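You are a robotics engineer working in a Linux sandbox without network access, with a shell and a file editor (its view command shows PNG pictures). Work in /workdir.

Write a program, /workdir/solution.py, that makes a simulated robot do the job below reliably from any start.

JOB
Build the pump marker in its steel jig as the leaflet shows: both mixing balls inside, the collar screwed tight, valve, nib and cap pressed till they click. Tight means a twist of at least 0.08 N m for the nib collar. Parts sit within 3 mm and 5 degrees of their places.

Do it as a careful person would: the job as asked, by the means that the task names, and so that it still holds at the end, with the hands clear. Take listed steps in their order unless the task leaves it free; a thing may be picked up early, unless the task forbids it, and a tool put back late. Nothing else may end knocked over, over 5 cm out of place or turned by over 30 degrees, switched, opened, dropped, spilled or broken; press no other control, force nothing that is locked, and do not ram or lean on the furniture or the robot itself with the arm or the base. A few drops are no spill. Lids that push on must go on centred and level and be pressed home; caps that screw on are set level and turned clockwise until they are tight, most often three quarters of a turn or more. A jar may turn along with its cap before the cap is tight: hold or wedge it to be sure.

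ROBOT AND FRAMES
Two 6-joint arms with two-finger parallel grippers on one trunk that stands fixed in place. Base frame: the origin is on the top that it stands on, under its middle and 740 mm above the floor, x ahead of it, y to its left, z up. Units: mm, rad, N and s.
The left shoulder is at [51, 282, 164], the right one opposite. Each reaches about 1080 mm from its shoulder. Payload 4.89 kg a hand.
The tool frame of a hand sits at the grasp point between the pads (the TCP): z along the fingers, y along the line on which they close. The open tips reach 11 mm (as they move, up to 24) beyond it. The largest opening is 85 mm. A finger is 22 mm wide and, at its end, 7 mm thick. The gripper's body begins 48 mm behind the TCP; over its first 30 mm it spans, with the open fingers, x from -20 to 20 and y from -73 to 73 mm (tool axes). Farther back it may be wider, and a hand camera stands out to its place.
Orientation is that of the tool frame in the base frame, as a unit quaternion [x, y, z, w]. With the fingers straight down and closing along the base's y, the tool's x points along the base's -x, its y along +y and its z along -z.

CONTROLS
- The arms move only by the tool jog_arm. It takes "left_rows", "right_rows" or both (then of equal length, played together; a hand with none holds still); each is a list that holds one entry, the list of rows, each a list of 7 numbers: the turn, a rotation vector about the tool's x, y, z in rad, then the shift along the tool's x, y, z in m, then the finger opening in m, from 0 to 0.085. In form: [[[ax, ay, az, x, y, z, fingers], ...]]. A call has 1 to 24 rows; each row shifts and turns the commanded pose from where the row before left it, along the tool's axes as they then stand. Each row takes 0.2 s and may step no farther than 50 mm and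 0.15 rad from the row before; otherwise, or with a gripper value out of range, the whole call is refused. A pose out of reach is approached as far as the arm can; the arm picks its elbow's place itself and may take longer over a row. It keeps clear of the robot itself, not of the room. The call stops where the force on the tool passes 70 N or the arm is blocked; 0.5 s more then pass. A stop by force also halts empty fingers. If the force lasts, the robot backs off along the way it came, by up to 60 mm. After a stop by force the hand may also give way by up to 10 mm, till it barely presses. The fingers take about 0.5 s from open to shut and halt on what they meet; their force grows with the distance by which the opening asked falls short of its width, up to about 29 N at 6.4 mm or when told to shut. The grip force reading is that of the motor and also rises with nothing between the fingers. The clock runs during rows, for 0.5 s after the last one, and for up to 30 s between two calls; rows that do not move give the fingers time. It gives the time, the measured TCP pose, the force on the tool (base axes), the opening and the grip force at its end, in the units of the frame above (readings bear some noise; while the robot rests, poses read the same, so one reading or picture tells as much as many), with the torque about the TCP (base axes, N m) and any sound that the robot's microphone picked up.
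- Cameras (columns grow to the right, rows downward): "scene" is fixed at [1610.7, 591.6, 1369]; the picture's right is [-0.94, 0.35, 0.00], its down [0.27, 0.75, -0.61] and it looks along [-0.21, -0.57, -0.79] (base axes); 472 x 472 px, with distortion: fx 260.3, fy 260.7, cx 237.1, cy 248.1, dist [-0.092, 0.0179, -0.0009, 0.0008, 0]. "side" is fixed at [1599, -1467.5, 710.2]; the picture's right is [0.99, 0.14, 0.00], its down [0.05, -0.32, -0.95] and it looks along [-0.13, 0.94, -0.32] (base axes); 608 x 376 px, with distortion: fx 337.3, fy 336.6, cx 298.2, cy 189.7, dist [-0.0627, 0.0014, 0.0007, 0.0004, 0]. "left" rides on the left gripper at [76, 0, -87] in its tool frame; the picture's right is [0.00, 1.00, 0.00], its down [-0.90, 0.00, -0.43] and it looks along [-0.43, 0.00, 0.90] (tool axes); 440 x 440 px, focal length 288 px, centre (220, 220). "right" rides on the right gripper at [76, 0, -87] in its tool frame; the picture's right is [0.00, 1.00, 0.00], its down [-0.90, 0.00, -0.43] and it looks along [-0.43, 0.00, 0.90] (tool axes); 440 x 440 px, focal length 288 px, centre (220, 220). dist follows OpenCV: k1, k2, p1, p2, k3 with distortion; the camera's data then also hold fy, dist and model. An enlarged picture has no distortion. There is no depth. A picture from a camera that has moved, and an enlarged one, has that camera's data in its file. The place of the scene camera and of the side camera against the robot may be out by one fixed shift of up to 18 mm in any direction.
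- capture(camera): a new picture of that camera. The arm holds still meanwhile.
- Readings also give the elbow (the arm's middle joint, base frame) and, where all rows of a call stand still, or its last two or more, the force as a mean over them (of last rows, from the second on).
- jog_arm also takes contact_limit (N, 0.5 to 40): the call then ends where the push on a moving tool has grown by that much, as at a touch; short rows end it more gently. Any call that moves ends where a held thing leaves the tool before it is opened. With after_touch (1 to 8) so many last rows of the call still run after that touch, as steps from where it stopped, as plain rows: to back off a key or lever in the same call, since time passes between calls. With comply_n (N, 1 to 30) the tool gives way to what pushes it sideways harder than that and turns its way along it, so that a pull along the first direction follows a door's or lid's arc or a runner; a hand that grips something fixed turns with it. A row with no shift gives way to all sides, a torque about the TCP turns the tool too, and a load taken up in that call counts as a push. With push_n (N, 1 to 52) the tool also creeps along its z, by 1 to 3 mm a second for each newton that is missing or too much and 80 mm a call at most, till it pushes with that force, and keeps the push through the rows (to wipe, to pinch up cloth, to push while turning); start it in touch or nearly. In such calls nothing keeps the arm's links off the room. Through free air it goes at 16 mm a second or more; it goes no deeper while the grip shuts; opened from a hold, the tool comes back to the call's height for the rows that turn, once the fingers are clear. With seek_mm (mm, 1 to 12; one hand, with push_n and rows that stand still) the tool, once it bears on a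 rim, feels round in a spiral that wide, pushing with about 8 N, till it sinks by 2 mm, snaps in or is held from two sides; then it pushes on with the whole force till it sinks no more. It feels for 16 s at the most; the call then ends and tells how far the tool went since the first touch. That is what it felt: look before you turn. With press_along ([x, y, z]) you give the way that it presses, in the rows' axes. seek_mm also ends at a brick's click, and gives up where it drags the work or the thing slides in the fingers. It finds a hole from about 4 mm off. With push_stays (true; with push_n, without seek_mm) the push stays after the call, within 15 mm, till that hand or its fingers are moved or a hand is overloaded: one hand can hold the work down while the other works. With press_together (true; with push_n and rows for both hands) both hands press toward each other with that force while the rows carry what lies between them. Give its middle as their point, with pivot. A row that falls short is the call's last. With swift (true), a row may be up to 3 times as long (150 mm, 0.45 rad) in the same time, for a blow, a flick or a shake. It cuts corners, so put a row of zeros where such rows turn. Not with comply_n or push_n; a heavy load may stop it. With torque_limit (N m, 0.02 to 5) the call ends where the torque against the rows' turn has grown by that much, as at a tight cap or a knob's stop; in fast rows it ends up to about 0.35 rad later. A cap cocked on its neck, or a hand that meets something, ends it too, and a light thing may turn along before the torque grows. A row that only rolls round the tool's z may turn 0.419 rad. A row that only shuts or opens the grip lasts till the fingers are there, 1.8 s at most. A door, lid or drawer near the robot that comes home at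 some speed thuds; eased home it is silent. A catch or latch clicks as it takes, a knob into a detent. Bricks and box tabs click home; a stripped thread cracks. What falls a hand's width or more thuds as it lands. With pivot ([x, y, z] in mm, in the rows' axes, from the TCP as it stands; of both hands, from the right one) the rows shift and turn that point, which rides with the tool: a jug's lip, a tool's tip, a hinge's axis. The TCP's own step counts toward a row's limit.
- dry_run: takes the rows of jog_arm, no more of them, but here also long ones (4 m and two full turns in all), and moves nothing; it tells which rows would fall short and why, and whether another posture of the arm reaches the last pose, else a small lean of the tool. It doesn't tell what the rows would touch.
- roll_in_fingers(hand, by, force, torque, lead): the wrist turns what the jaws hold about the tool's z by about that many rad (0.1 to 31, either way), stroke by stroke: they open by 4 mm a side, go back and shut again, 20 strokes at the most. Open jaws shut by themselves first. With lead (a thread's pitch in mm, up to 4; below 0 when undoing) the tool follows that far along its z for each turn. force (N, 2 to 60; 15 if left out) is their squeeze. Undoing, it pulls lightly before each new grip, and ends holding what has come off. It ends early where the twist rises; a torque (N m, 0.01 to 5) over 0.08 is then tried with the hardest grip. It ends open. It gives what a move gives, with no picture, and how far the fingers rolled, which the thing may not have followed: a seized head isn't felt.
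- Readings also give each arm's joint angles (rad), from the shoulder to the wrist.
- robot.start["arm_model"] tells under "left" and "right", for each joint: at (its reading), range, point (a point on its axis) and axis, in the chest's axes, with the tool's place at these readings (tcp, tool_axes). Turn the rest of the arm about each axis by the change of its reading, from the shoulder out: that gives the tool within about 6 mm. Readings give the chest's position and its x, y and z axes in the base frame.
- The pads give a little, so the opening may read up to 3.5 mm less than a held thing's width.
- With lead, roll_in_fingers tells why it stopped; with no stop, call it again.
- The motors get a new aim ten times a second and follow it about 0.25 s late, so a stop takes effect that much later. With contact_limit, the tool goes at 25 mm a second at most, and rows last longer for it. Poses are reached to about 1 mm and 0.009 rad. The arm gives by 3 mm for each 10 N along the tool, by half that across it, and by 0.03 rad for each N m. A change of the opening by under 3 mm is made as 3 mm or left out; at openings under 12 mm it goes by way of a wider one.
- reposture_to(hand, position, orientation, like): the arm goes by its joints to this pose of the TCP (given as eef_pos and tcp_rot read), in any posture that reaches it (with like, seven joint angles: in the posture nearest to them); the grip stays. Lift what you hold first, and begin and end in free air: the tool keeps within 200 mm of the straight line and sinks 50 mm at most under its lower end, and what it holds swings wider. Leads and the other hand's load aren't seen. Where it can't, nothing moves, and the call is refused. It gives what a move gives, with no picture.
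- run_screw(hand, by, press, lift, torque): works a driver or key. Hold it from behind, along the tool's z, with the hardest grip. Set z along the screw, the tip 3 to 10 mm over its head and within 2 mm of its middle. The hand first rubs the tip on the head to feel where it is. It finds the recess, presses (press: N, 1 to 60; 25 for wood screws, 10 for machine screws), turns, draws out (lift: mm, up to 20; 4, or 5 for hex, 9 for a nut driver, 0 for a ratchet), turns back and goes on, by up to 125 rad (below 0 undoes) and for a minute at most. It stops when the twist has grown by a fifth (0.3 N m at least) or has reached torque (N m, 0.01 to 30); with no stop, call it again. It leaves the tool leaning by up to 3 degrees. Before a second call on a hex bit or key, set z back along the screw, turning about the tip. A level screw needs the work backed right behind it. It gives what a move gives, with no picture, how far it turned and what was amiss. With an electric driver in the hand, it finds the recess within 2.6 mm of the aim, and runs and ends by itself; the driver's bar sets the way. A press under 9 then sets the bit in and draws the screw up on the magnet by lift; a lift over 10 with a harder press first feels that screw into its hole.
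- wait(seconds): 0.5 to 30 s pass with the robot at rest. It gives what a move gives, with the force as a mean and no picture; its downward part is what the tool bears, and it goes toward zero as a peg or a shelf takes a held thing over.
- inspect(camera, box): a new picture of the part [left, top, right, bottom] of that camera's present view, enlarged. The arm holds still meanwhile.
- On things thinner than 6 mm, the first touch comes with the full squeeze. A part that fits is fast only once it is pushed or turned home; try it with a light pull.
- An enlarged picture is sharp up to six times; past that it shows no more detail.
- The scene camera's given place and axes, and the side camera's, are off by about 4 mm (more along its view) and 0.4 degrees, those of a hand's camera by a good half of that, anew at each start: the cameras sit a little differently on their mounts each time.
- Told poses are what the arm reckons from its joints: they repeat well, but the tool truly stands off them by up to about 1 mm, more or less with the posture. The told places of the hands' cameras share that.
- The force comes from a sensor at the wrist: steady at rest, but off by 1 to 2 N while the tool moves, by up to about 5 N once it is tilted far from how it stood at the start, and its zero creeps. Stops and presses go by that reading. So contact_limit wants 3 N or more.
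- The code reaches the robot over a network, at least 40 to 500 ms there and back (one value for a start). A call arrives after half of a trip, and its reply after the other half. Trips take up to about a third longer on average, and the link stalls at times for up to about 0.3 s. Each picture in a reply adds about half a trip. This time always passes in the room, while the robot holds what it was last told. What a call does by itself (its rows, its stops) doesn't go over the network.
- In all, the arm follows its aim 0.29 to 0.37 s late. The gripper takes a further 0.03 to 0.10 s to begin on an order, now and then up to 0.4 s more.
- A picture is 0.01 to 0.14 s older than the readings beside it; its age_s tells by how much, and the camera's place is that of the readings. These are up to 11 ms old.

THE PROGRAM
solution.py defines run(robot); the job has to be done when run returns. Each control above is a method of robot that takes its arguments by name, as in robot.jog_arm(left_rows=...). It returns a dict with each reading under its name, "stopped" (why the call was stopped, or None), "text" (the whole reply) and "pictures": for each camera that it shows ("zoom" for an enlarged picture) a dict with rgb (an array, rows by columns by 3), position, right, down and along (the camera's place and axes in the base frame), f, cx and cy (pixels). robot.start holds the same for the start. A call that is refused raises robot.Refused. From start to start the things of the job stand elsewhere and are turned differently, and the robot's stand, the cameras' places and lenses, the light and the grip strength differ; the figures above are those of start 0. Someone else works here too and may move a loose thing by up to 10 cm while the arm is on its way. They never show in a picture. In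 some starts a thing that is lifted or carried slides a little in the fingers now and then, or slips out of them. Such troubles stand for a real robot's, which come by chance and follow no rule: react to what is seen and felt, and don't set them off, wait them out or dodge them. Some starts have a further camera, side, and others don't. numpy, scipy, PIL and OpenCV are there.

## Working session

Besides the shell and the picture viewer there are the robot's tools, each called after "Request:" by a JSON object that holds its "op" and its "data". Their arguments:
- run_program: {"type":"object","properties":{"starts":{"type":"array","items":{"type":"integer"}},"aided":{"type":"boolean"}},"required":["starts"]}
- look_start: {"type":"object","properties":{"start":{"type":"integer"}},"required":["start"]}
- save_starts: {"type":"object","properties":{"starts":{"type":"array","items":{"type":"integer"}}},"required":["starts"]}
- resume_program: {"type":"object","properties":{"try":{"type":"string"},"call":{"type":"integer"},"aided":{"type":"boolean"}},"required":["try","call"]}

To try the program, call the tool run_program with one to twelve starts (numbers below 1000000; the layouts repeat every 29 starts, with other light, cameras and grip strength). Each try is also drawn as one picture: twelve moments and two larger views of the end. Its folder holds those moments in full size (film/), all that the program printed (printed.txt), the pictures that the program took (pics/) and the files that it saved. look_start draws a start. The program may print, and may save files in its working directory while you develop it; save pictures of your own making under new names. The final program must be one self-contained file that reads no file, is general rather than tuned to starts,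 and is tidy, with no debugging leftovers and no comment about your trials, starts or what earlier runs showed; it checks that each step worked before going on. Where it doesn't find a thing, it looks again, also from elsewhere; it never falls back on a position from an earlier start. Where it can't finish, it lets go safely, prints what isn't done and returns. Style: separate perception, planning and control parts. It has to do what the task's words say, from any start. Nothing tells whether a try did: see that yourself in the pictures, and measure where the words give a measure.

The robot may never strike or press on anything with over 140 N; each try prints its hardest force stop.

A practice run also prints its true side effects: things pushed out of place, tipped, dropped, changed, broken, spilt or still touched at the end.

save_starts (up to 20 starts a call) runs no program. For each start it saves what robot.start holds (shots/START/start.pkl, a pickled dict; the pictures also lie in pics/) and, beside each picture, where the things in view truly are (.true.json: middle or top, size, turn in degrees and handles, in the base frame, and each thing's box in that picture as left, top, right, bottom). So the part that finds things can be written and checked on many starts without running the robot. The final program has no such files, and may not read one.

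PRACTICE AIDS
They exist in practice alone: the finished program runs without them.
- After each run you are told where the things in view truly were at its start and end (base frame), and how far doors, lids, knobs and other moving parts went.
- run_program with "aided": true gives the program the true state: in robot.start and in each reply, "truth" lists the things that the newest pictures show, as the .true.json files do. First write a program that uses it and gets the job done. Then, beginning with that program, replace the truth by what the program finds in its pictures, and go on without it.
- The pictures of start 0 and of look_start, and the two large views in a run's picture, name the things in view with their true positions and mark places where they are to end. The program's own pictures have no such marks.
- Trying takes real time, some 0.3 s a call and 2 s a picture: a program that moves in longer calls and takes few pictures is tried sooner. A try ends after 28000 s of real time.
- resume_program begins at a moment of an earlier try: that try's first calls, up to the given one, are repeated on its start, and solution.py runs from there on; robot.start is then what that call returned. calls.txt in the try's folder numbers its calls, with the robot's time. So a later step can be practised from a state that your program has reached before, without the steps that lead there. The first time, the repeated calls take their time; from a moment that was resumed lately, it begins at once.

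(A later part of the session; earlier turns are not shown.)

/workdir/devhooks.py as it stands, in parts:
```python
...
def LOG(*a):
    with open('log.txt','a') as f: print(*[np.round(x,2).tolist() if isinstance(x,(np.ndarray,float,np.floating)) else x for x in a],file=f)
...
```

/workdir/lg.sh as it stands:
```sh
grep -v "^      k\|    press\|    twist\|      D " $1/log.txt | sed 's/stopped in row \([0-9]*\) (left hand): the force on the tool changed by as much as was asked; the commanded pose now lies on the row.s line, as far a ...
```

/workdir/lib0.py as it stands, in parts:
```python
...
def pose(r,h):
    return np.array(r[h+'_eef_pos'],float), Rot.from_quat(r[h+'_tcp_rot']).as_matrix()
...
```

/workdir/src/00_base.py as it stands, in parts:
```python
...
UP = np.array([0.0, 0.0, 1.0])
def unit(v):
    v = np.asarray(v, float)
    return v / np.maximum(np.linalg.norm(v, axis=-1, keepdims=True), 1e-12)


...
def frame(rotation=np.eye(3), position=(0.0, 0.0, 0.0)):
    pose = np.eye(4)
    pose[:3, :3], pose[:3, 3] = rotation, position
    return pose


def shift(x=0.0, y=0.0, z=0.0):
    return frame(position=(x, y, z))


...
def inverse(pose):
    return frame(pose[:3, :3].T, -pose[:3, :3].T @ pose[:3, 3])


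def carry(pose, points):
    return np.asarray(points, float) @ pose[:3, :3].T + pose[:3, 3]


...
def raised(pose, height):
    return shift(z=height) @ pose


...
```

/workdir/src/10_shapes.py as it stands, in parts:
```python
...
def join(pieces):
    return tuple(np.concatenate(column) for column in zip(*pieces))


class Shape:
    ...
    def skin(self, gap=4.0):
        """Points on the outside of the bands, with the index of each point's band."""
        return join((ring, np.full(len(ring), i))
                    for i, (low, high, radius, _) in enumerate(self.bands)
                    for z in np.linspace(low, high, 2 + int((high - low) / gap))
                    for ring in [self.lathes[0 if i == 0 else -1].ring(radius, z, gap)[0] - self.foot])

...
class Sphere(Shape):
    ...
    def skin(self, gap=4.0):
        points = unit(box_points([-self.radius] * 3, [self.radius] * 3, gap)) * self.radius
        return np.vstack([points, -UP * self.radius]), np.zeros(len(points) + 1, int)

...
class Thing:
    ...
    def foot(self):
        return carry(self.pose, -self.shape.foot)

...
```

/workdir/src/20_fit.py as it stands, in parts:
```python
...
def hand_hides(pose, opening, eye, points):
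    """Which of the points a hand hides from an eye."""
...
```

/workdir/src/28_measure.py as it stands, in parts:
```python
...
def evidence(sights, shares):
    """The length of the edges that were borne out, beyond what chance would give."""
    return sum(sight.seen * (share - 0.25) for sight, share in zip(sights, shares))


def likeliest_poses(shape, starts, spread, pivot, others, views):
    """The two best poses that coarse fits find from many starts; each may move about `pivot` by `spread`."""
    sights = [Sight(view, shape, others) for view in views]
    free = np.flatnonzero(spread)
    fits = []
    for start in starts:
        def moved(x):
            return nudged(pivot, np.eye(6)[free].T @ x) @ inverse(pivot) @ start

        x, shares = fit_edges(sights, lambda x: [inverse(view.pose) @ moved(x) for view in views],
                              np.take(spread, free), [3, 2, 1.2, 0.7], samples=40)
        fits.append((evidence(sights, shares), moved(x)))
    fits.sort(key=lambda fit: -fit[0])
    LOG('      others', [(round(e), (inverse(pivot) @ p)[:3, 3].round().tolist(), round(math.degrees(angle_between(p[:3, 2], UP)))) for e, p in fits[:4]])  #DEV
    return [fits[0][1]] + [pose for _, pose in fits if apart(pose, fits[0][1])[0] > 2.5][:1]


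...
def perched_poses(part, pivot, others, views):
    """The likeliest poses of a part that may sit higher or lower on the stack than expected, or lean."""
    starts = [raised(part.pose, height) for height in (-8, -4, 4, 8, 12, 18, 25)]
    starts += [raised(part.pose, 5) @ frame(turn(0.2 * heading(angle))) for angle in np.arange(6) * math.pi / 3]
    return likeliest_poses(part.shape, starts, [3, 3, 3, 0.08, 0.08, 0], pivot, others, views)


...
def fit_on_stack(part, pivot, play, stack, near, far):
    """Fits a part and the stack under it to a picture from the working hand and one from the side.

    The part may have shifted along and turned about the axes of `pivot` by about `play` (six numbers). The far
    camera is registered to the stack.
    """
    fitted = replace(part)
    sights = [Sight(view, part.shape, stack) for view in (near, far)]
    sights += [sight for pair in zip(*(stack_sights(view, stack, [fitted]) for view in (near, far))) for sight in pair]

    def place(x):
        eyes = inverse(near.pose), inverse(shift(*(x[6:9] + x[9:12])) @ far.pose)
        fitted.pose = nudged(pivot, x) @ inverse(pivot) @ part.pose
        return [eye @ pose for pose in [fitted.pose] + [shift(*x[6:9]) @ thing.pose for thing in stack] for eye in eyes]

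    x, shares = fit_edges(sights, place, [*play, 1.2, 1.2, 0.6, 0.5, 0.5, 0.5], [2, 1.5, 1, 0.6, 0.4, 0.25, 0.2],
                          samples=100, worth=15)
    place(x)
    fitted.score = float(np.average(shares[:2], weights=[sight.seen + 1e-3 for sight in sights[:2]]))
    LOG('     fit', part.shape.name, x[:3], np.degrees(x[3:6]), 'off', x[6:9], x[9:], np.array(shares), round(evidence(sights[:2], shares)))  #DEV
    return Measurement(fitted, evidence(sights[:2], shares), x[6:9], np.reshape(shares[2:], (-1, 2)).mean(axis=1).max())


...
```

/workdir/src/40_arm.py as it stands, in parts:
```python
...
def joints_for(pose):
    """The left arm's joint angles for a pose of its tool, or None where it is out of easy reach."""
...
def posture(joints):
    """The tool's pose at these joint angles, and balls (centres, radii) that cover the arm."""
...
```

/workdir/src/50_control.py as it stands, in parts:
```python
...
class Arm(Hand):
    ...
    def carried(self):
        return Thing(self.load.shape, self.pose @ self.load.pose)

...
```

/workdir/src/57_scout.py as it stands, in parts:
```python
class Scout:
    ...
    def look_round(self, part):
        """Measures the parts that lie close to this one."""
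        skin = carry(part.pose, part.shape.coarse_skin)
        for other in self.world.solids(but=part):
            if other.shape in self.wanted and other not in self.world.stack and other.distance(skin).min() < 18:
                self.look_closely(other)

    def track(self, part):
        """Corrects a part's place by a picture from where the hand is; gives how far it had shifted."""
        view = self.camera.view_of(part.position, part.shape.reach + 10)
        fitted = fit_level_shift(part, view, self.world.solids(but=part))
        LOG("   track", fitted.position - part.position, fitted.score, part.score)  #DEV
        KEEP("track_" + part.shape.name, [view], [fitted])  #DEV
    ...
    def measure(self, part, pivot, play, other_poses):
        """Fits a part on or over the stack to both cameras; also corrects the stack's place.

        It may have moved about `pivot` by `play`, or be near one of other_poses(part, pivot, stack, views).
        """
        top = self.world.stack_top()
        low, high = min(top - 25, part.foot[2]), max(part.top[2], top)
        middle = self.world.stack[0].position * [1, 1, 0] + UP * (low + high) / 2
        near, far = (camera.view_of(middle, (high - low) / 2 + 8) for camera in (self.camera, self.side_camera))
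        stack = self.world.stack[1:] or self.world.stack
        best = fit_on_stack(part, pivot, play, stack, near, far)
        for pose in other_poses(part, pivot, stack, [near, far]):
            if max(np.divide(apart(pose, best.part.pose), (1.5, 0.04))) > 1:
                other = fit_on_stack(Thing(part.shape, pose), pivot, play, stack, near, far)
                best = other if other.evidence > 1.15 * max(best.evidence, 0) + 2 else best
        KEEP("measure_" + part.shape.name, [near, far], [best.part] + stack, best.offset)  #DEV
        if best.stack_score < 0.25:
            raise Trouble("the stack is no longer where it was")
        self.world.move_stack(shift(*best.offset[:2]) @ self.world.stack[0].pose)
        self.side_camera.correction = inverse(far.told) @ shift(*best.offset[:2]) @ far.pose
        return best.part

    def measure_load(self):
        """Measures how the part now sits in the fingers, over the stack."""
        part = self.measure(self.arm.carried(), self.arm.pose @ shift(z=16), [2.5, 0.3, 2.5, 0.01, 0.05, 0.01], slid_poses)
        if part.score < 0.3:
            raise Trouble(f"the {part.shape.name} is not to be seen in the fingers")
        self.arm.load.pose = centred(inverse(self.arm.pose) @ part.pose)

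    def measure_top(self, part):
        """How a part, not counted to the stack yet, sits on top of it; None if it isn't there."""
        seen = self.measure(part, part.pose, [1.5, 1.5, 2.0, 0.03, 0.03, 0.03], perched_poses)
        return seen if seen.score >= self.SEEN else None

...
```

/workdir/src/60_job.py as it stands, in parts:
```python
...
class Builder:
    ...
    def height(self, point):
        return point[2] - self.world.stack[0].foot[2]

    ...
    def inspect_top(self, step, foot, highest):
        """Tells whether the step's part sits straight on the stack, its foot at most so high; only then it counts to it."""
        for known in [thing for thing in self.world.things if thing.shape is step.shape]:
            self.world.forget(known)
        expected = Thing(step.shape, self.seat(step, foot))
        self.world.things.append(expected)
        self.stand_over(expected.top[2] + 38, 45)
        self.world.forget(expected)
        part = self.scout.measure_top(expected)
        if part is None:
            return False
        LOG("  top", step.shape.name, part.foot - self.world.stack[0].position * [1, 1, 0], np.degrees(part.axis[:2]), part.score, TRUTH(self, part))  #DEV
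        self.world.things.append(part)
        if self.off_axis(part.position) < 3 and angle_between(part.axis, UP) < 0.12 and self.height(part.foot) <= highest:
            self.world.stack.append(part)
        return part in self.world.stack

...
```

```bash
cd /workdir && bash lg.sh runs/035_start3 230 | sed -n '/STEP cap/,$p' | grep -v "others\|survey" | sed -n '36,90p'
```

```text
    ! touch [] [548.9, 49.1, 28.3] [0.8, -0.5, 1.4] 30.1
 close cap 3 [544.29, 53.72, 15.88] -> [542.79, 53.68, 15.71] [0.71, -0.71, 0.01] 0.66 0.09
  take cap [552.31, 44.1, 29.86] [-0.35, 0.35, -0.87] [-0.61, 0.62, 0.49] 30.8 48.8
   track [-0.36, 0.44, 0.0] 0.69 0.66
   track [-0.24, 0.18, 0.0] 0.68 0.66
   track [0.06, -0.37, 0.0] 0.69 0.66
  lay [493.9, 78.06, 28.57] [-0.35, -0.35, -0.87]
    ! touch [] [493.9, 78.3, 57.2] [0.9, -0.1, 2.7] 30.4
 close cap 3 [484.7, 69.07, 44.0] -> [482.67, 67.9, 47.67] [0.71, 0.6, 0.36] 0.06 0.01
 close cap 3 [439.66, 88.38, 15.88] -> [440.05, 88.49, 15.27] [0.97, 0.24, 0.01] 0.62 0.06
  take cap [439.89, 88.45, 33.85] [0.01, 0.0, -1.0] [0.97, 0.24, 0.01] 30.8 48.8
   track [-0.24, -0.07, 0.0] 0.63 0.62
   track [-0.17, 0.12, 0.0] 0.61 0.62
   track [-0.04, 0.1, 0.0] 0.62 0.62
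  lay [469.73, 68.98, 33.68] [0.0, -0.0, -1.0]
    lag 3.28 0.03 [0.7, 7.3, 6.5]
    ! touch [] [470.1, 71.5, 58.1] [0.0, 5.6, 1.8] 30.4
    lag 3.46 0.02 [-0.1, 0.7, 0.6]
 close cap 3 [470.02, 71.21, 39.8] -> [470.45, 67.81, 40.24] [-0.92, 0.07, 0.39] 0.07 0.0
 close cap 3 [467.03, 120.95, 16.13] -> [467.05, 120.99, 15.19] [1.0, -0.0, 0.01] 0.66 0.11
  take cap [466.89, 121.0, 34.39] [0.01, -0.0, -1.0] [1.0, -0.0, 0.01] 30.8 48.8
   track [0.08, 0.09, 0.0] 0.59 0.66
   track [0.22, 0.13, 0.0] 0.55 0.66
   track [-0.16, 0.01, 0.0] 0.49 0.66
  lay [470.07, 68.82, 34.04] [-0.0, -0.0, -1.0]
    lag 1.93 0.02 [-0.4, 7.3, 5.3]
    ! touch [] [470.1, 69.9, 63.1] [-0.3, 5.1, -0.7] 30.7
 close cap 3 [469.58, 69.3, 44.45] -> [467.34, 70.5, 37.26] [0.97, 0.03, 0.23] 0.19 0.02
 close cap 3 [465.76, 69.11, 15.56] -> [465.93, 69.35, 15.51] [1.0, 0.03, 0.01] 0.61 0.05
 close cap 5 [465.76, 69.11, 15.56] -> [465.92, 69.26, 15.54] [1.0, 0.03, 0.01] 0.59 0.08
  take cap [465.81, 69.26, 31.79] [0.01, 0.0, -1.0] [1.0, 0.03, 0.01] 30.8 48.8
   track [0.02, -0.04, 0.0] 0.62 0.59
    ! touch [] [465.6, 70.3, 82.5] [0.4, 2.3, 0.4] 49.3
TROUBLE the hand met something on its way to the cap [('jig', [477.0, 4.0, 15.0], 0), ('barrel', [477.0, 4.0, 56.0], 0), ('ball', [479.0, 9.0, 22.0], 159), ('valve', [477.0, 4.0, 104.0], 0), ('collar', [477.0, 4.0, 114.0], 0), ('n
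 close cap 3 [465.68, 69.0, 15.66] -> [465.94, 69.07, 15.11] [1.0, 0.02, 0.01] 0.68 0.11
  take cap [459.64, 73.7, 33.38] [0.27, -0.24, -0.93] [0.96, 0.09, 0.26] 30.8 42.8
   track [0.19, -0.17, 0.0] 0.68 0.68
   track [-0.27, 0.23, 0.0] 0.65 0.68
    ! touch [] [457.7, 76.2, 40.3] [0.0, 2.0, 2.1] 43.7
TROUBLE the hand met something on its way to the cap [('jig', [477.0, 4.0, 15.0], 0), ('barrel', [477.0, 4.0, 56.0], 0), ('ball', [479.0, 9.0, 22.0], 159), ('valve', [477.0, 4.0, 104.0], 0), ('collar', [477.0, 4.0, 114.0], 0), ('n
 close cap 3 [465.49, 69.23, 15.81] -> [465.81, 69.27, 14.99] [1.0, 0.02, 0.01] 0.67 0.11
  take cap [465.53, 73.99, 33.23] [0.01, -0.26, -0.97] [-1.0, -0.02, -0.01] 30.8 48.8
   track [0.03, -0.34, 0.0] 0.65 0.67
   track [-0.3, 0.09, 0.0] 0.64 0.67
    ! touch [] [465.5, 76.7, 44.3] [0.5, -0.1, 1.7] 49.3
TROUBLE the hand met something on its way to the cap [('jig', [477.0, 4.0, 15.0], 0), ('barrel', [477.0, 4.0, 56.0], 0), ('ball', [479.0, 9.0, 22.0], 159), ('valve', [477.0, 4.0, 104.0], 0), ('collar', [477.0, 4.0, 114.0], 0), ('n
END 1622.2 1951
```

```bash
cd /workdir && python3 - <<'EOF'
def sub(p,a,b):
    s=open(p).read(); assert a in s,(p,a); open(p,'w').write(s.replace(a,b))
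sub('src/00_base.py','''    return frame(pose[:3, :3].T, -pose[:3, :3].T @ pose[:3, 3])''','''    return np.linalg.inv(pose)''')
sub('src/48_looks.py','''    skin = carry(part.pose, part.shape.coarse_skin)
    hidden = hand_hides(pose, width, far, skin[skin[:, 2] < part.foot[2] + 12]).mean()
    return hidden + 2 * max(abs(unit(near - part.foot) @ unit(far - part.foot)) - 0.6, 0)
''','''    skin = carry(part.pose, part.shape.coarse_skin)
    low = skin[skin[:, 2] < part.foot[2] + 12]
    _, centres, radii = posture(joints_for(pose))
    hidden = []
    for points, gap in itertools.product((low, low - 25 * UP), (25, 55)):
        eye = far - gap * UP
        beside = np.linalg.norm(np.cross(centres[:, None] - eye, unit(points - eye)), axis=-1)
        hidden.append(hand_hides(pose, width, eye, points) | (beside < radii[:, None] + 10).any(axis=0))
    return 4 * np.mean(hidden) + 2 * max(abs(unit(near - part.foot) @ unit(far - part.foot)) - 0.6, 0)
''')
sub('src/28_measure.py','''    starts = [raised(part.pose, height) for height in (-8, -4, 4, 8, 12, 18, 25)]''','''    starts = [raised(part.pose, height) for height in (-7, -3.5, 4, 8, 12, 18, 25)]''')
sub('src/28_measure.py','''    fitted.score = float(np.average(shares[:2], weights=[sight.seen + 1e-3 for sight in sights[:2]]))
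''','''    fitted.score = mean_share(sights[:2], shares[:2])
''')
sub('src/28_measure.py','''np.reshape(shares[2:], (-1, 2)).mean(axis=1).max())''','''mean_share(sights[2:], shares[2:]))''')
sub('src/28_measure.py','''def likeliest_poses(''','''def mean_share(sights, shares):
    return float(np.average(shares, weights=[sight.seen + 1e-3 for sight in sights]))


def likeliest_poses(''')
sub('src/28_measure.py','''np.array(shares), round(evidence(sights[:2], shares)))''','''np.array(shares), round(evidence(sights[:2], shares)), mean_share(sights[2:], shares[2:]))''')
sub('src/57_scout.py','''        return best.part

''','''        return best

''')
sub('src/57_scout.py','''        part = self.measure(self.arm.carried(), self.arm.pose @ shift(z=16), [2.5, 0.3, 2.5, 0.01, 0.05, 0.01], slid_poses)
''','''        play = [2.5, 0.3, 2.5, 0.01, 0.05, 0.01]
        part = self.measure(self.arm.carried(), self.arm.pose @ shift(z=16), play, slid_poses).part
''')
sub('src/57_scout.py','''        return seen if seen.score >= self.SEEN else None''','''        return seen.part if seen.part.score >= self.SEEN and seen.evidence > 20 else None''')
sub('src/60_job.py','''        if part is None:
            return False
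        LOG("  top"''','''        if part is None or self.height(part.foot) < step.home - 3:
            return False
        LOG("  top"''')
EOF
cat > mk.py <<'EOF'
import sys,cv2,numpy as np
# mk.py out cols height files...   (keeps aspect, packs rows)
out,cols,h=sys.argv[1],int(sys.argv[2]),int(sys.argv[3]); ims=[]
for f in sys.argv[4:]:
    im=cv2.imread(f); s=h/im.shape[0]; im=cv2.resize(im,None,fx=s,fy=s,interpolation=cv2.INTER_AREA)
    cv2.putText(im,'/'.join(f.split('/')[-2:])[:40],(2,11),0,0.38,(0,255,255),1); ims.append(im[:h])
rows=[np.hstack(ims[k:k+cols]) for k in range(0,len(ims),cols)]; w=max(r.shape[1] for r in rows)
cv2.imwrite(out,np.vstack([np.pad(r,((0,0),(0,w-r.shape[1]),(0,0))) for r in rows]))
EOF
python3 build.py devhooks.py && python3 -c "import solution"
```

```text
(no output)
```

Request:
{"op": "run_program", "data": {"starts": [0,1,2,3,4,5], "aided": true}}

```text
start 0: the program ran to its end; ended at 795 s after 415 calls; force stops 0; side effects: none; picture: runs/036_start0/film.png
truly, at the start (base frame, mm): steel marker jig middle [483.0, -121.0, 15.0], turned -45.0 degrees; marker barrel middle [493.0, 222.0, 58.0], turned 8.0 degrees; mixing ball middle [407.0, 201.0, 14.0], turned -125.0 degrees; mixing ball middle [487.0, 60.0, 14.0], turned -26.0 degrees; pump valve middle [465.0, 108.0, 19.0], turned 4.0 degrees; nib collar middle [388.0, 111.0, 23.0], turned -36.0 degrees; felt nib middle [513.0, 145.0, 16.0], turned 20.0 degrees; pump marker cap middle [400.0, 14.0, 16.0], turned -35.0 degrees; marker parts board middle [456.0, 140.0, 8.0], turned 89.0 degrees
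truly, at the end (base frame, mm): steel marker jig middle [483.0, -121.0, 15.0], turned -45.0 degrees; marker barrel middle [483.0, -121.0, 56.0], turned -45.0 degrees; pump valve middle [483.0, -121.0, 104.0], turned -101.0 degrees; nib collar middle [483.0, -121.0, 114.0], turned 45.0 degrees; felt nib middle [483.0, -121.0, 137.0], turned 41.0 degrees; pump marker cap middle [483.0, -121.0, 135.0], turned 173.0 degrees; pump marker leaflet middle [200.0, -62.0, 133.0], turned 97.0 degrees; marker parts board middle [456.0, 140.0, 8.0], turned 89.0 degrees
The marker is built.

start 1: the program ran to its end; ended at 770 s after 431 calls; force stops 0; side effects: none; picture: runs/036_start1/film.png
truly, at the start (base frame, mm): steel marker jig middle [446.0, 65.0, 15.0], turned 8.0 degrees; marker barrel middle [442.0, 331.0, 58.0], turned 141.0 degrees; mixing ball middle [522.0, 192.0, 6.0], turned 72.0 degrees; mixing ball middle [528.0, 161.0, 6.0], turned -1.0 degrees; pump valve middle [472.0, 156.0, 19.0], turned 15.0 degrees; nib collar middle [389.0, 220.0, 23.0], turned -54.0 degrees; felt nib middle [543.0, 332.0, 8.0], turned 14.0 degrees; pump marker cap middle [378.0, 306.0, 24.0], turned -71.0 degrees; marker parts board middle [440.0, 235.0, 8.0], turned 90.0 degrees
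truly, at the end (base frame, mm): steel marker jig middle [446.0, 65.0, 15.0], turned 7.0 degrees; marker barrel middle [446.0, 65.0, 56.0], turned -53.0 degrees; pump valve middle [446.0, 65.0, 104.0], turned -51.0 degrees; nib collar middle [446.0, 65.0, 114.0], turned 65.0 degrees; felt nib middle [446.0, 65.0, 137.0], turned 48.0 degrees; pump marker cap middle [446.0, 65.0, 135.0], turned 128.0 degrees; pump marker leaflet middle [220.0, 86.0, 133.0], turned 86.0 degrees; marker parts board middle [440.0, 235.0, 8.0], turned 90.0 degrees
The marker is built.

start 2: the program ran to its end; ended at 784 s after 404 calls; force stops 0; side effects: none; picture: runs/036_start2/film.png
truly, at the start (base frame, mm): steel marker jig middle [397.0, -116.0, 15.0], turned -52.0 degrees; marker barrel middle [337.0, 64.0, 31.0], turned 85.0 degrees; mixing ball middle [448.0, 136.0, 14.0], turned -11.0 degrees; mixing ball middle [432.0, 95.0, 14.0], turned 162.0 degrees; nib collar middle [490.0, 155.0, 23.0], turned 167.0 degrees; felt nib middle [506.0, 61.0, 16.0], turned 142.0 degrees; pump marker cap middle [439.0, 223.0, 23.0], turned -164.0 degrees; marker parts board middle [448.0, 141.0, 8.0], turned 97.0 degrees; pump marker leaflet middle [203.0, -80.0, 133.0], turned 88.0 degrees
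truly, at the end (base frame, mm): steel marker jig middle [397.0, -116.0, 15.0], turned -52.0 degrees; marker barrel middle [397.0, -116.0, 56.0], turned 67.0 degrees; mixing ball middle [396.0, -111.0, 16.0], turned -101.0 degrees; mixing ball middle [398.0, -121.0, 22.0], turned -161.0 degrees; pump valve middle [397.0, -116.0, 104.0], turned 169.0 degrees; nib collar middle [397.0, -116.0, 114.0], turned 16.0 degrees; felt nib middle [397.0, -116.0, 137.0], turned 29.0 degrees; pump marker cap middle [397.0, -116.0, 135.0], turned 82.0 degrees; pump marker leaflet middle [203.0, -80.0, 133.0], turned 88.0 degrees; marker parts board middle [448.0, 141.0, 8.0], turned 97.0 degrees
The marker is built.

start 3: the program ran to its end; ended at 623 s after 310 calls; force stops 0; side effects: none; picture: runs/036_start3/film.png
truly, at the start (base frame, mm): steel marker jig middle [477.0, 4.0, 15.0], turned 100.0 degrees; marker barrel middle [441.0, 274.0, 58.0], turned -100.0 degrees; mixing ball middle [515.0, 323.0, 14.0], turned -99.0 degrees; mixing ball middle [357.0, 207.0, 6.0], turned -134.0 degrees; pump valve middle [370.0, 150.0, 19.0], turned 176.0 degrees; nib collar middle [455.0, 159.0, 23.0], turned -83.0 degrees; felt nib middle [394.0, 349.0, 11.0], turned 105.0 degrees; pump marker cap middle [511.0, 402.0, 16.0], turned -146.0 degrees; pump marker leaflet middle [209.0, -56.0, 133.0], turned 99.0 degrees; marker parts board middle [440.0, 235.0, 8.0], turned 90.0 degrees; first print browser page middle [187.0, 742.0, 553.0], turned to -44.0 degrees (shut -55.0, open 55.0)
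truly, at the end (base frame, mm): steel marker jig middle [477.0, 4.0, 15.0], turned 100.0 degrees; marker barrel middle [477.0, 4.0, 56.0], turned -140.0 degrees; mixing ball middle [472.0, 3.0, 22.0], turned 26.0 degrees; pump valve middle [477.0, 4.0, 104.0], turned 97.0 degrees; nib collar middle [477.0, 4.0, 114.0], turned 62.0 degrees; felt nib middle [477.0, 4.0, 137.0], turned 16.0 degrees; pump marker cap middle [477.0, 4.0, 135.0], turned -164.0 degrees; pump marker leaflet middle [209.0, -56.0, 133.0], turned 99.0 degrees; marker parts board middle [440.0, 235.0, 8.0], turned 90.0 degrees
truly, parts that move: first print browser page turns from -55 (shut) to 55 (open) degrees: -44 at the start, -44 to -44 on the way, -44 at the end
The marker is built.

start 4: the program ran to its end; ended at 759 s after 368 calls; force stops 0; side effects: none; picture: runs/036_start4/film.png
truly, at the start (base frame, mm): steel marker jig middle [423.0, -56.0, 15.0], turned 91.0 degrees; marker barrel middle [358.0, 10.0, 14.0], turned -103.0 degrees; mixing ball middle [428.0, 180.0, 14.0], turned 12.0 degrees; mixing ball middle [565.0, 86.0, 14.0], turned 130.0 degrees; pump valve middle [598.0, 141.0, 12.0], turned -27.0 degrees; nib collar middle [354.0, 109.0, 15.0], turned -16.0 degrees; felt nib middle [487.0, 102.0, 16.0], turned -71.0 degrees; pump marker cap middle [475.0, 222.0, 23.0], turned -26.0 degrees; marker parts board middle [490.0, 135.0, 8.0], turned 90.0 degrees; pump marker leaflet middle [241.0, -26.0, 133.0], turned 91.0 degrees
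truly, at the end (base frame, mm): steel marker jig middle [423.0, -56.0, 15.0], turned 90.0 degrees; marker barrel middle [423.0, -56.0, 56.0], turned 28.0 degrees; mixing ball middle [425.0, -61.0, 16.0], turned -90.0 degrees; mixing ball middle [421.0, -52.0, 22.0], turned -132.0 degrees; pump valve middle [423.0, -56.0, 104.0], turned 114.0 degrees; nib collar middle [423.0, -56.0, 114.0], turned 127.0 degrees; felt nib middle [423.0, -56.0, 137.0], turned 18.0 degrees; pump marker cap middle [423.0, -56.0, 135.0], turned 45.0 degrees; pump marker leaflet middle [240.0, -26.0, 133.0], turned 91.0 degrees; marker parts board middle [490.0, 135.0, 8.0], turned 90.0 degrees
The marker is built.

start 5: the program ran to its end; ended at 808 s after 412 calls; force stops 0; side effects: none; picture: runs/036_start5/film.png
truly, at the start (base frame, mm): steel marker jig middle [522.0, -71.0, 15.0], turned -168.0 degrees; marker barrel middle [395.0, -12.0, 14.0], turned 164.0 degrees; mixing ball middle [473.0, 167.0, 14.0], turned -17.0 degrees; mixing ball middle [527.0, 152.0, 14.0], turned 75.0 degrees; pump valve middle [403.0, 122.0, 11.0], turned -80.0 degrees; nib collar middle [547.0, 200.0, 23.0], turned -114.0 degrees; felt nib middle [412.0, 249.0, 8.0], turned -30.0 degrees; pump marker cap middle [461.0, 241.0, 22.0], turned 95.0 degrees; marker parts board middle [490.0, 135.0, 8.0], turned 90.0 degrees; pump marker leaflet middle [261.0, -40.0, 133.0], turned 89.0 degrees
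truly, at the end (base frame, mm): steel marker jig middle [522.0, -71.0, 15.0], turned -169.0 degrees; marker barrel middle [522.0, -71.0, 56.0], turned -169.0 degrees; pump valve middle [522.0, -71.0, 104.0], turned -158.0 degrees; nib collar middle [522.0, -71.0, 114.0], turned 15.0 degrees; pump marker cap middle [522.0, -71.0, 135.0], turned 60.0 degrees; pump marker leaflet middle [261.0, -40.0, 133.0], turned 89.0 degrees; marker parts board middle [490.0, 135.0, 8.0], turned 90.0 degrees
The marker is built.
```

```bash
cd /workdir; mkdir -p bak && cp -r src bak/src_036; cat > sm.sh <<'EOF'
# summary of runs: bash sm.sh 036
for d in $(ls -d runs/$1_start* | sort -t t -k3 -n); do echo "== $d $(tail -1 $d/log.txt)"; bash lg.sh $d 150 | grep "TROUBLE\|pressed [0-9]\|glints\|  lay \|! stopped\|down again" | sed "s/\[('.*//" | tr '\n' '|' | cut -c1-${2:-900}; echo; done
EOF
bash sm.sh 036
```

```text
== runs/036_start0 END 794.8 916
    ! stopped in row 4 (left hand): the held thing left the tool; the commanded pose is now the measured one [] [492.3, 222.5, 153.5] [-0.4, -0.1, -1.|TROUBLE the barrel slipped out of the fingers |   glints [1.649999976158142] [0.67]|   glints [1.5700000524520874, 1.8300000429153442] [4.79, 4.9]|   glints [1.5700000524520874, 1.8600000143051147] [4.79, 4.82]|  pressed 92.74 92.8 heard: snap 15.6|    ! stopped in row 7 (left hand): the held thing left the tool; the commanded pose is now the measured one ['heard: thud'] [421.1, 70.9, 166.1] [0.3|TROUBLE the collar slipped out of the fingers |  pressed 120.04 120.8 heard: snap 19.6|   down again 112.15 [1.7, -1.5, 1.2]|  pressed 109.64 110.5 heard: snap 25.6|

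== runs/036_start1 END 770.4 880
    ! stopped in row 11 (left hand): the held thing left the tool; the commanded pose is now the measured one [] [464.9, 170.4, 159.3] [-0.1, -0.5, 0.|TROUBLE the barrel slipped out of the fingers |TROUBLE the stack is no longer where it was |  lay [437.19, 399.34, 29.79] [-0.0, -0.0, -1.0]|   down again 5.96 [-1.7, -5.5, 2.1]|   glints [1.590000033378601] [0.26]|   glints [1.7999999523162842, 1.5299999713897705] [4.34, 4.28]|   glints [1.8200000524520874, 1.559999942779541] [4.45, 4.17]|  pressed 92.84 92.8 heard: snap 20.9|   down again 120.51 [-3.0, -6.7, 1.9]|  pressed 120.44 120.8 heard: snap 17.6|  pressed 110.04 110.5 heard: snap 28.8|

== runs/036_start2 END 783.9 946
   glints [1.75] [0.6]|   glints [1.690000057220459, 1.8899999856948853] [3.95, 5.16]|  lay [546.22, -23.51, 29.71] [0.51, 0.0, -0.86]|  pressed 92.74 92.8 heard: snap 21.8|   down again 97.83 [-1.5, 0.2, -0.5]|  pressed 120.34 120.8 heard: snap 19.1|   down again 112.19 [-1.9, 2.1, -2.6]|  pressed 109.94 110.5 heard: snap 22.0|

== runs/036_start3 END 622.7 738
   glints [1.6399999856948853] [0.57]|   glints [1.7799999713897705, 1.6200000047683716] [4.77, 4.69]|   glints [1.8300000429153442, 1.659999966621399] [5.0, 4.36]|  pressed 93.94 92.8 heard: snap 12.1|  pressed 121.74 120.8 heard: snap 17.8|  pressed 111.14 110.5 heard: snap 22.0|

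== runs/036_start4 END 759.1 852
  lay [576.07, -26.21, 32.26] [-0.0, -0.25, -0.97]|   glints [1.7300000190734863] [0.6]|   glints [1.850000023841858, 1.600000023841858] [5.22, 3.58]|  lay [566.25, 299.14, 27.65] [0.02, -0.0, -1.0]|  pressed 93.34 92.8 heard: snap 12.7|  pressed 120.84 120.8 heard: snap 17.0|  pressed 110.34 110.5 heard: snap 21.0|

== runs/036_start5 END 807.9 941
   down again 10.65 [0.1, 0.8, 0.6]|   glints [1.7799999713897705] [0.43]|   glints [1.7899999618530273, 1.9900000095367432] [3.79, 4.6]|  pressed 93.44 92.8 heard: snap 11.6|   down again 107.94 [-1.1, 1.4, 1.8]|  lay [572.76, 300.42, 26.93] [0.0, -0.0, -1.0]|  pressed 121.14 120.8 heard: snap 18.5|   down again 112.65 [-2.5, 2.6, 1.8]|  pressed 110.34 110.5 heard: snap 27.1|
```

View /workdir/runs/036_start5/film.png

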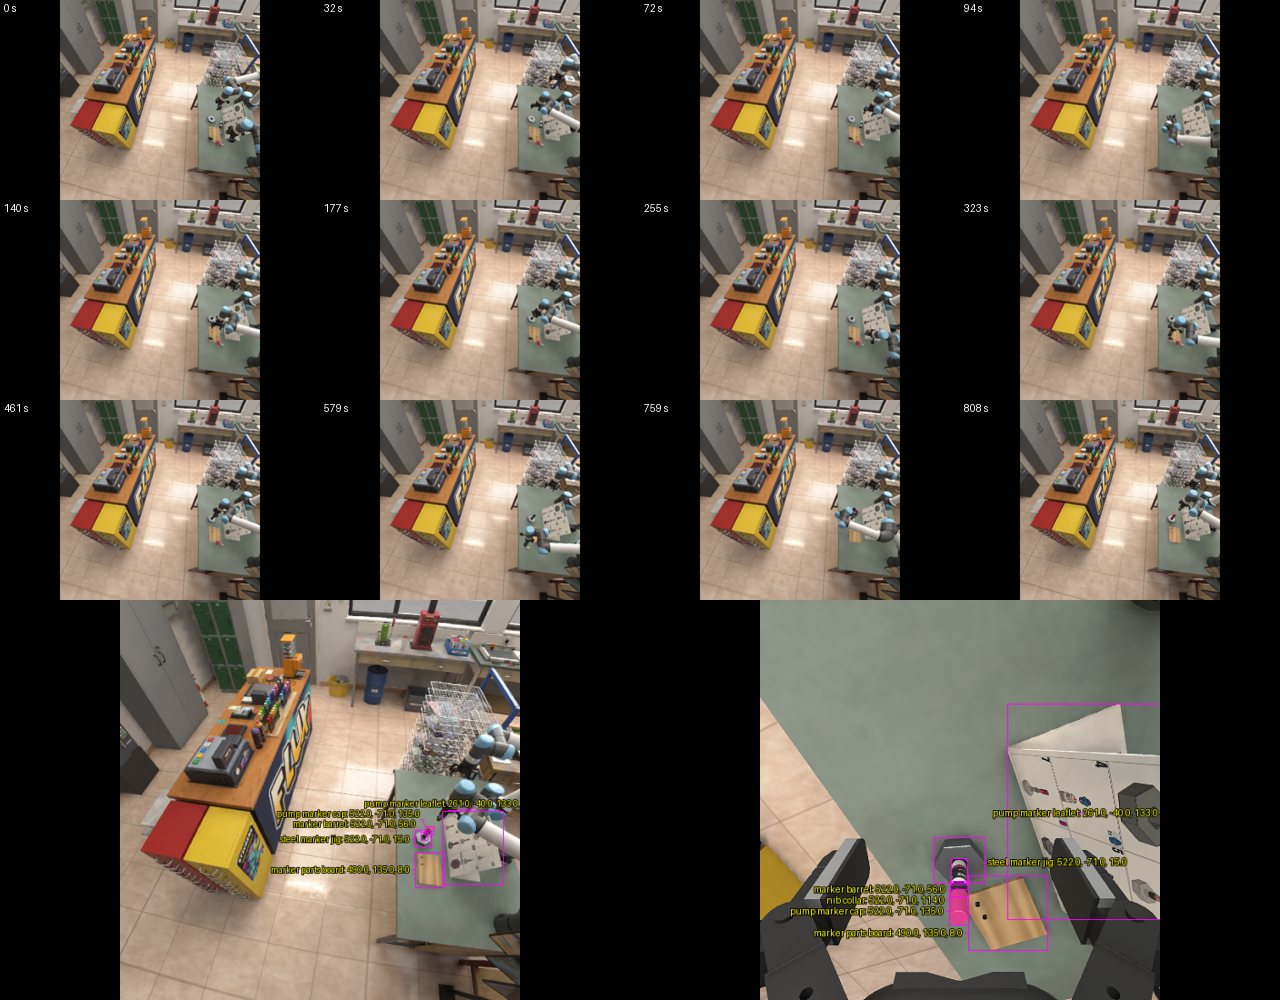

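```bash
cd /workdir && bash lg.sh runs/036_start1 220 | sed -n '/STEP barrel/,/STEP first/p' | grep -v "others" | head -60; bash lg.sh runs/036_start1 220 | sed -n '/STEP nib/,/STEP cap/p' | grep -v "others\|track" | head -40
```

```text
STEP barrel in the jig 40.4 57
 close barrel 3 [441.77, 330.63, 57.51] -> [441.77, 330.79, 57.6] [0.0, 0.0, 1.0] 0.59 0.59
  take barrel [441.8, 330.81, 93.58] [-0.0, -0.0, -1.0] [-0.99, -0.11, 0.0] 28.3 46.3
   track [0.1, -0.07, 0.0] 0.52 0.59
   track [0.1, -0.14, 0.0] 0.58 0.59
   track [-0.11, 0.2, 0.0] 0.6 0.59
  watch [0.87, 0.16, -2.64] 0.17 0.51
    ! stopped in row 11 (left hand): the held thing left the tool; the commanded pose is now the measured one [] [464.9, 170.4, 159.3] [-0.1, -0.5, 0.2] 0.0
TROUBLE the barrel slipped out of the fingers [('jig', [446.0, 65.0, 15.0], 0), ('barrel', [397.0, 172.0, 22.0], 91), ('ball', [522.0, 192.0, 6.0], 0), ('ball', [528.0, 161.0, 6.0], 0), ('valve', [472.0, 156.0, 19.0], 0)
  watch [0.05, -0.08, -0.12] 0.1 0.49
     fit barrel [-0.29, 1.12, -1.81] [-0.65, 1.13, 0.07] off [-0.06, -0.06, -0.2] [0.04, 0.01, 0.04] [0.11, 0.06, 0.58, 0.44] -211 0.5
     fit barrel [0.2, -0.59, -0.63] [-0.23, 0.35, 0.03] off [-0.05, -0.07, -0.36] [0.03, 0.01, 0.03] [0.15, 0.07, 0.57, 0.44] -152 0.5
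     fit barrel [-0.2, 0.46, -0.5] [0.85, -0.17, 0.26] off [-0.09, -0.08, -0.34] [0.01, 0.0, 0.03] [0.1, 0.07, 0.56, 0.44] -208 0.49
 survey 9 [('board', [439.0, 234.0, 0.0], 0.74), ('leaflet', [316.0, 80.0, 0.0], 0.89), ('jig', [446.0, 65.0, 15.0], 0.0), ('barrel', [397.0, 172.0, 22.0], 0.44), ('cap', [379.0, 302.0, 24.0], 0.68), ('valve', [471.0, 15
 close barrel 3 [396.8, 172.15, 22.38] -> [396.69, 172.04, 22.06] [-0.96, -0.29, -0.01] 0.67 0.67
 close valve 3 [471.47, 155.6, 19.2] -> [471.76, 155.62, 19.14] [-0.0, 0.0, 1.0] 0.58 0.19
 close collar 3 [386.67, 218.22, 23.1] -> [386.74, 218.2, 23.1] [0.6, -0.78, -0.17] 0.51 0.37
  take barrel [380.55, 167.15, 36.71] [0.01, 0.0, -1.0] [-0.96, -0.29, -0.01] 28.3 46.3
   track [-0.08, 0.02, 0.0] 0.55 0.67
   track [0.5, 0.38, 0.0] 0.57 0.67
   track [0.19, -0.49, 0.0] 0.58 0.67
  watch [-0.05, -0.08, -0.41] 0.05 0.5
     fit barrel [-0.58, -0.04, -0.41] [-0.07, 1.51, 0.13] off [-0.32, 0.02, -0.0] [-0.52, 0.1, 0.03] [0.54, 0.03, 0.0, 0.06] 45 0.06
     fit barrel [0.43, -0.09, -1.0] [0.04, 0.22, 0.38] off [0.45, 0.02, -0.01] [0.24, -0.08, -0.05] [0.34, 0.06, 0.0, 0.04] -26 0.04
TROUBLE the stack is no longer where it was [('jig', [446.0, 65.0, 15.0], 0), ('barrel', [445.0, 65.0, 120.0], 1), ('ball', [522.0, 192.0, 6.0], 0), ('ball', [528.0, 161.0, 6.0], 0), ('valve', [472.0, 156.0, 19.0], 0), (
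  lay [437.19, 399.34, 29.79] [-0.0, -0.0, -1.0]
    ! touch [] [437.6, 399.3, 31.5] [-0.2, -0.8, -0.1] 27.6
 close barrel 3 [454.71, 399.26, 16.14] -> [454.08, 399.65, 14.38] [-1.0, 0.0, -0.01] 0.67 0.67
  take barrel [447.58, 399.65, 33.07] [0.27, -0.0, -0.96] [-0.96, 0.0, -0.27] 28.3 46.3
   track [0.09, 0.28, 0.0] 0.56 0.67
   track [-0.02, -0.14, 0.0] 0.56 0.67
   track [-0.19, -0.04, 0.0] 0.48 0.67
  watch [0.04, 0.01, 0.09] 0.03 0.5
     fit barrel [-1.67, -0.13, 0.54] [-0.02, -3.79, 0.05] off [-0.04, -0.04, 0.06] [0.06, -0.52, -0.34] [0.53, 0.03, 0.25, 0.39] 113 0.31
     fit barrel [-0.62, 0.0, -0.19] [0.06, 1.84, -0.05] off [-0.01, -0.28, 0.03] [0.04, -0.53, -0.35] [0.28, 0.05, 0.16, 0.39] -37 0.24
   line [-1.54, -3.41] 67.76 [1.57, 3.6] [([446.0, 65.0, 117.0], 4, 'est', [445.4, 64.3, 117.1])]
     fit barrel [-0.53, -0.02, -0.06] [-0.0, -0.24, 0.14] off [0.0, 0.09, -0.07] [0.13, -0.02, -0.01] [0.54, 0.03, 0.52, 0.01] 103 0.4
     fit barrel [-0.06, 0.05, -0.19] [0.05, -0.28, -0.07] off [-0.03, 0.13, -0.07] [0.04, -0.07, -0.07] [0.27, 0.05, 0.42, 0.02] -59 0.34
   line [-0.08, -0.04] 35.51 [0.04, 0.14] [([446.0, 65.0, 85.0], 0, 'est', [445.5, 64.7, 85.0])]
    ! touch [] [438.5, 46.9, 84.0] [-1.5, -4.9, 1.0] 27.9
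   down True [0.24, 0.17, 26.72] [-1.5, -4.9, 1.0] [([446.0, 65.0, 76.0], 0, 'est', [445.9, 65.0, 76.2])]
   pushed 23.82 [-1.5, -5.4, 0.8]
    ! touch [] [438.6, 46.5, 63.1] [-1.7, -5.5, 2.1] 27.9
   down again 5.96 [-1.7, -5.5, 2.1]
     fit barrel [0.12, -0.18, -0.02] [0.14, 0.01, 0.04] off [-0.13, -0.14, -0.09] [0.08, -0.06, 0.05] [0.49, 0.58, 0.53, 0.46] 367 0.49
     fit barrel [-0.09, -0.85, 3.17] [-2.57, -0.33, -0.02] off [-0.11, -0.16, -0.22] [0.1, -0.06, 0.03] [0.48, 0.57, 0.53, 0.46] 358 0.49
  top barrel [0.26, 0.11, 5.93] [0.03, -0.14] 0.53 [([446.0, 65.0, 56.0], 0, 'est', [445.7, 64.5, 55.4])]
STEP first ball in the barrel 258.5 268
STEP nib pressed in 603.0 685
 close nib 3 [542.33, 330.34, 9.18] -> [542.31, 331.78, 7.64] [-0.23, 0.97, -0.0] 0.63 0.16
  take nib [539.59, 343.55, 26.94] [0.0, -0.0, -1.0] [-0.23, 0.97, -0.0] 16 34
  watch [-0.17, -0.11, 0.05] 0.69 0.46
     fit nib [-0.77, -0.09, 0.88] [0.02, 0.26, 0.03] off [-0.33, -0.35, -0.17] [0.0, 0.0, 0.0] [0.46, 0.0, 0.0, 0.0, 0.0, 0.0, 0.55, 0.0] 10 0.55
     fit nib [0.28, -0.17, -0.31] [0.07, -0.14, 0.13] off [-0.33, -0.35, -0.17] [0.0, 0.0, 0.0] [0.48, 0.0, 0.0, 0.0, 0.0, 0.0, 0.55, 0.0] 11 0.55
     fit nib [-1.46, -0.22, -0.28] [0.1, 3.45, 0.38] off [-0.33, -0.35, -0.17] [0.0, 0.0, 0.0] [0.32, 0.0, 0.0, 0.0, 0.0, 0.0, 0.55, 0.0] 4 0.55
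   line [-0.63, 1.08] 176.22 [-0.06, -0.23] [([445.0, 64.0, 194.0], 1, 'est', [444.9, 65.2, 192.2])]
     fit nib [-0.35, -0.08, -0.14] [0.02, -0.58, 0.02] off [0.07, 0.29, 0.13] [0.0, 0.0, 0.0] [0.48, 0.0, 0.0, 0.0, 0.0, 0.0, 0.46, 0.0] 11 0.46
     fit nib [-0.29, -0.13, -0.0] [0.05, 0.44, 0.07] off [0.1, 0.29, 0.12] [0.0, 0.0, 0.0] [0.49, 0.0, 0.0, 0.0, 0.0, 0.0, 0.46, 0.0] 13 0.46
     fit nib [-0.44, -0.02, 0.34] [0.0, -0.22, -0.02] off [0.1, 0.29, 0.12] [0.0, 0.0, 0.0] [0.48, 0.0, 0.0, 0.0, 0.0, 0.0, 0.46, 0.0] 11 0.46
   line [-0.76, -0.15] 142.4 [0.02, 0.42] [([445.0, 64.0, 160.0], 1, 'est', [444.8, 64.5, 158.4])]
    ! touch [] [442.3, 44.5, 162.4] [-3.0, -6.0, 0.6] 13.7
   down True [-0.54, 0.45, 133.49] [-3.0, -6.0, 0.6] [([445.0, 64.0, 151.0], 1, 'est', [445.0, 65.0, 149.5])]
   pushed 131.54 [-2.9, -6.0, 0.2]
    ! touch [] [443.0, 43.7, 149.4] [-3.0, -6.7, 1.9] 13.3
   down again 120.51 [-3.0, -6.7, 1.9]
     fit nib [-0.06, 0.24, 1.52] [0.72, 0.22, 0.0] off [0.0, 0.42, 0.62] [0.01, -0.12, 0.07] [0.83, 0.79, 0.6, 0.53, 0.0, 0.0, 0.55, 0.52] 55 0.54
     fit nib [0.07, -0.54, -3.98] [2.55, 2.85, -0.02] off [-0.08, 0.5, 1.04] [0.01, -0.15, 0.12] [0.82, 0.74, 0.6, 0.52, 0.0, 0.0, 0.56, 0.52] 53 0.54
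  top nib [-0.18, -0.0, 122.03] [0.31, -0.69] 0.81 [([446.0, 65.0, 138.0], 0, 'est', [445.5, 64.7, 138.0])]
    ! touch [] [446.1, 64.1, 177.4] [-0.1, -0.4, 0.7] 0.0
    ! None ['heard: snap'] [446.0, 63.3, 176.2] [-0.4, 0.5, 14.3] 0.0
  pressed 120.44 120.8 heard: snap 17.6
STEP cap pressed on 678.4 766
```

```bash
cd /workdir && python3 mk.py v/a.png 2 300 $(ls runs/036_start1/k*measure_barrel*.jpg | head -4) $(ls runs/036_start1/k*measure_nib*.jpg | head -2)
```

```text
(no output)
```

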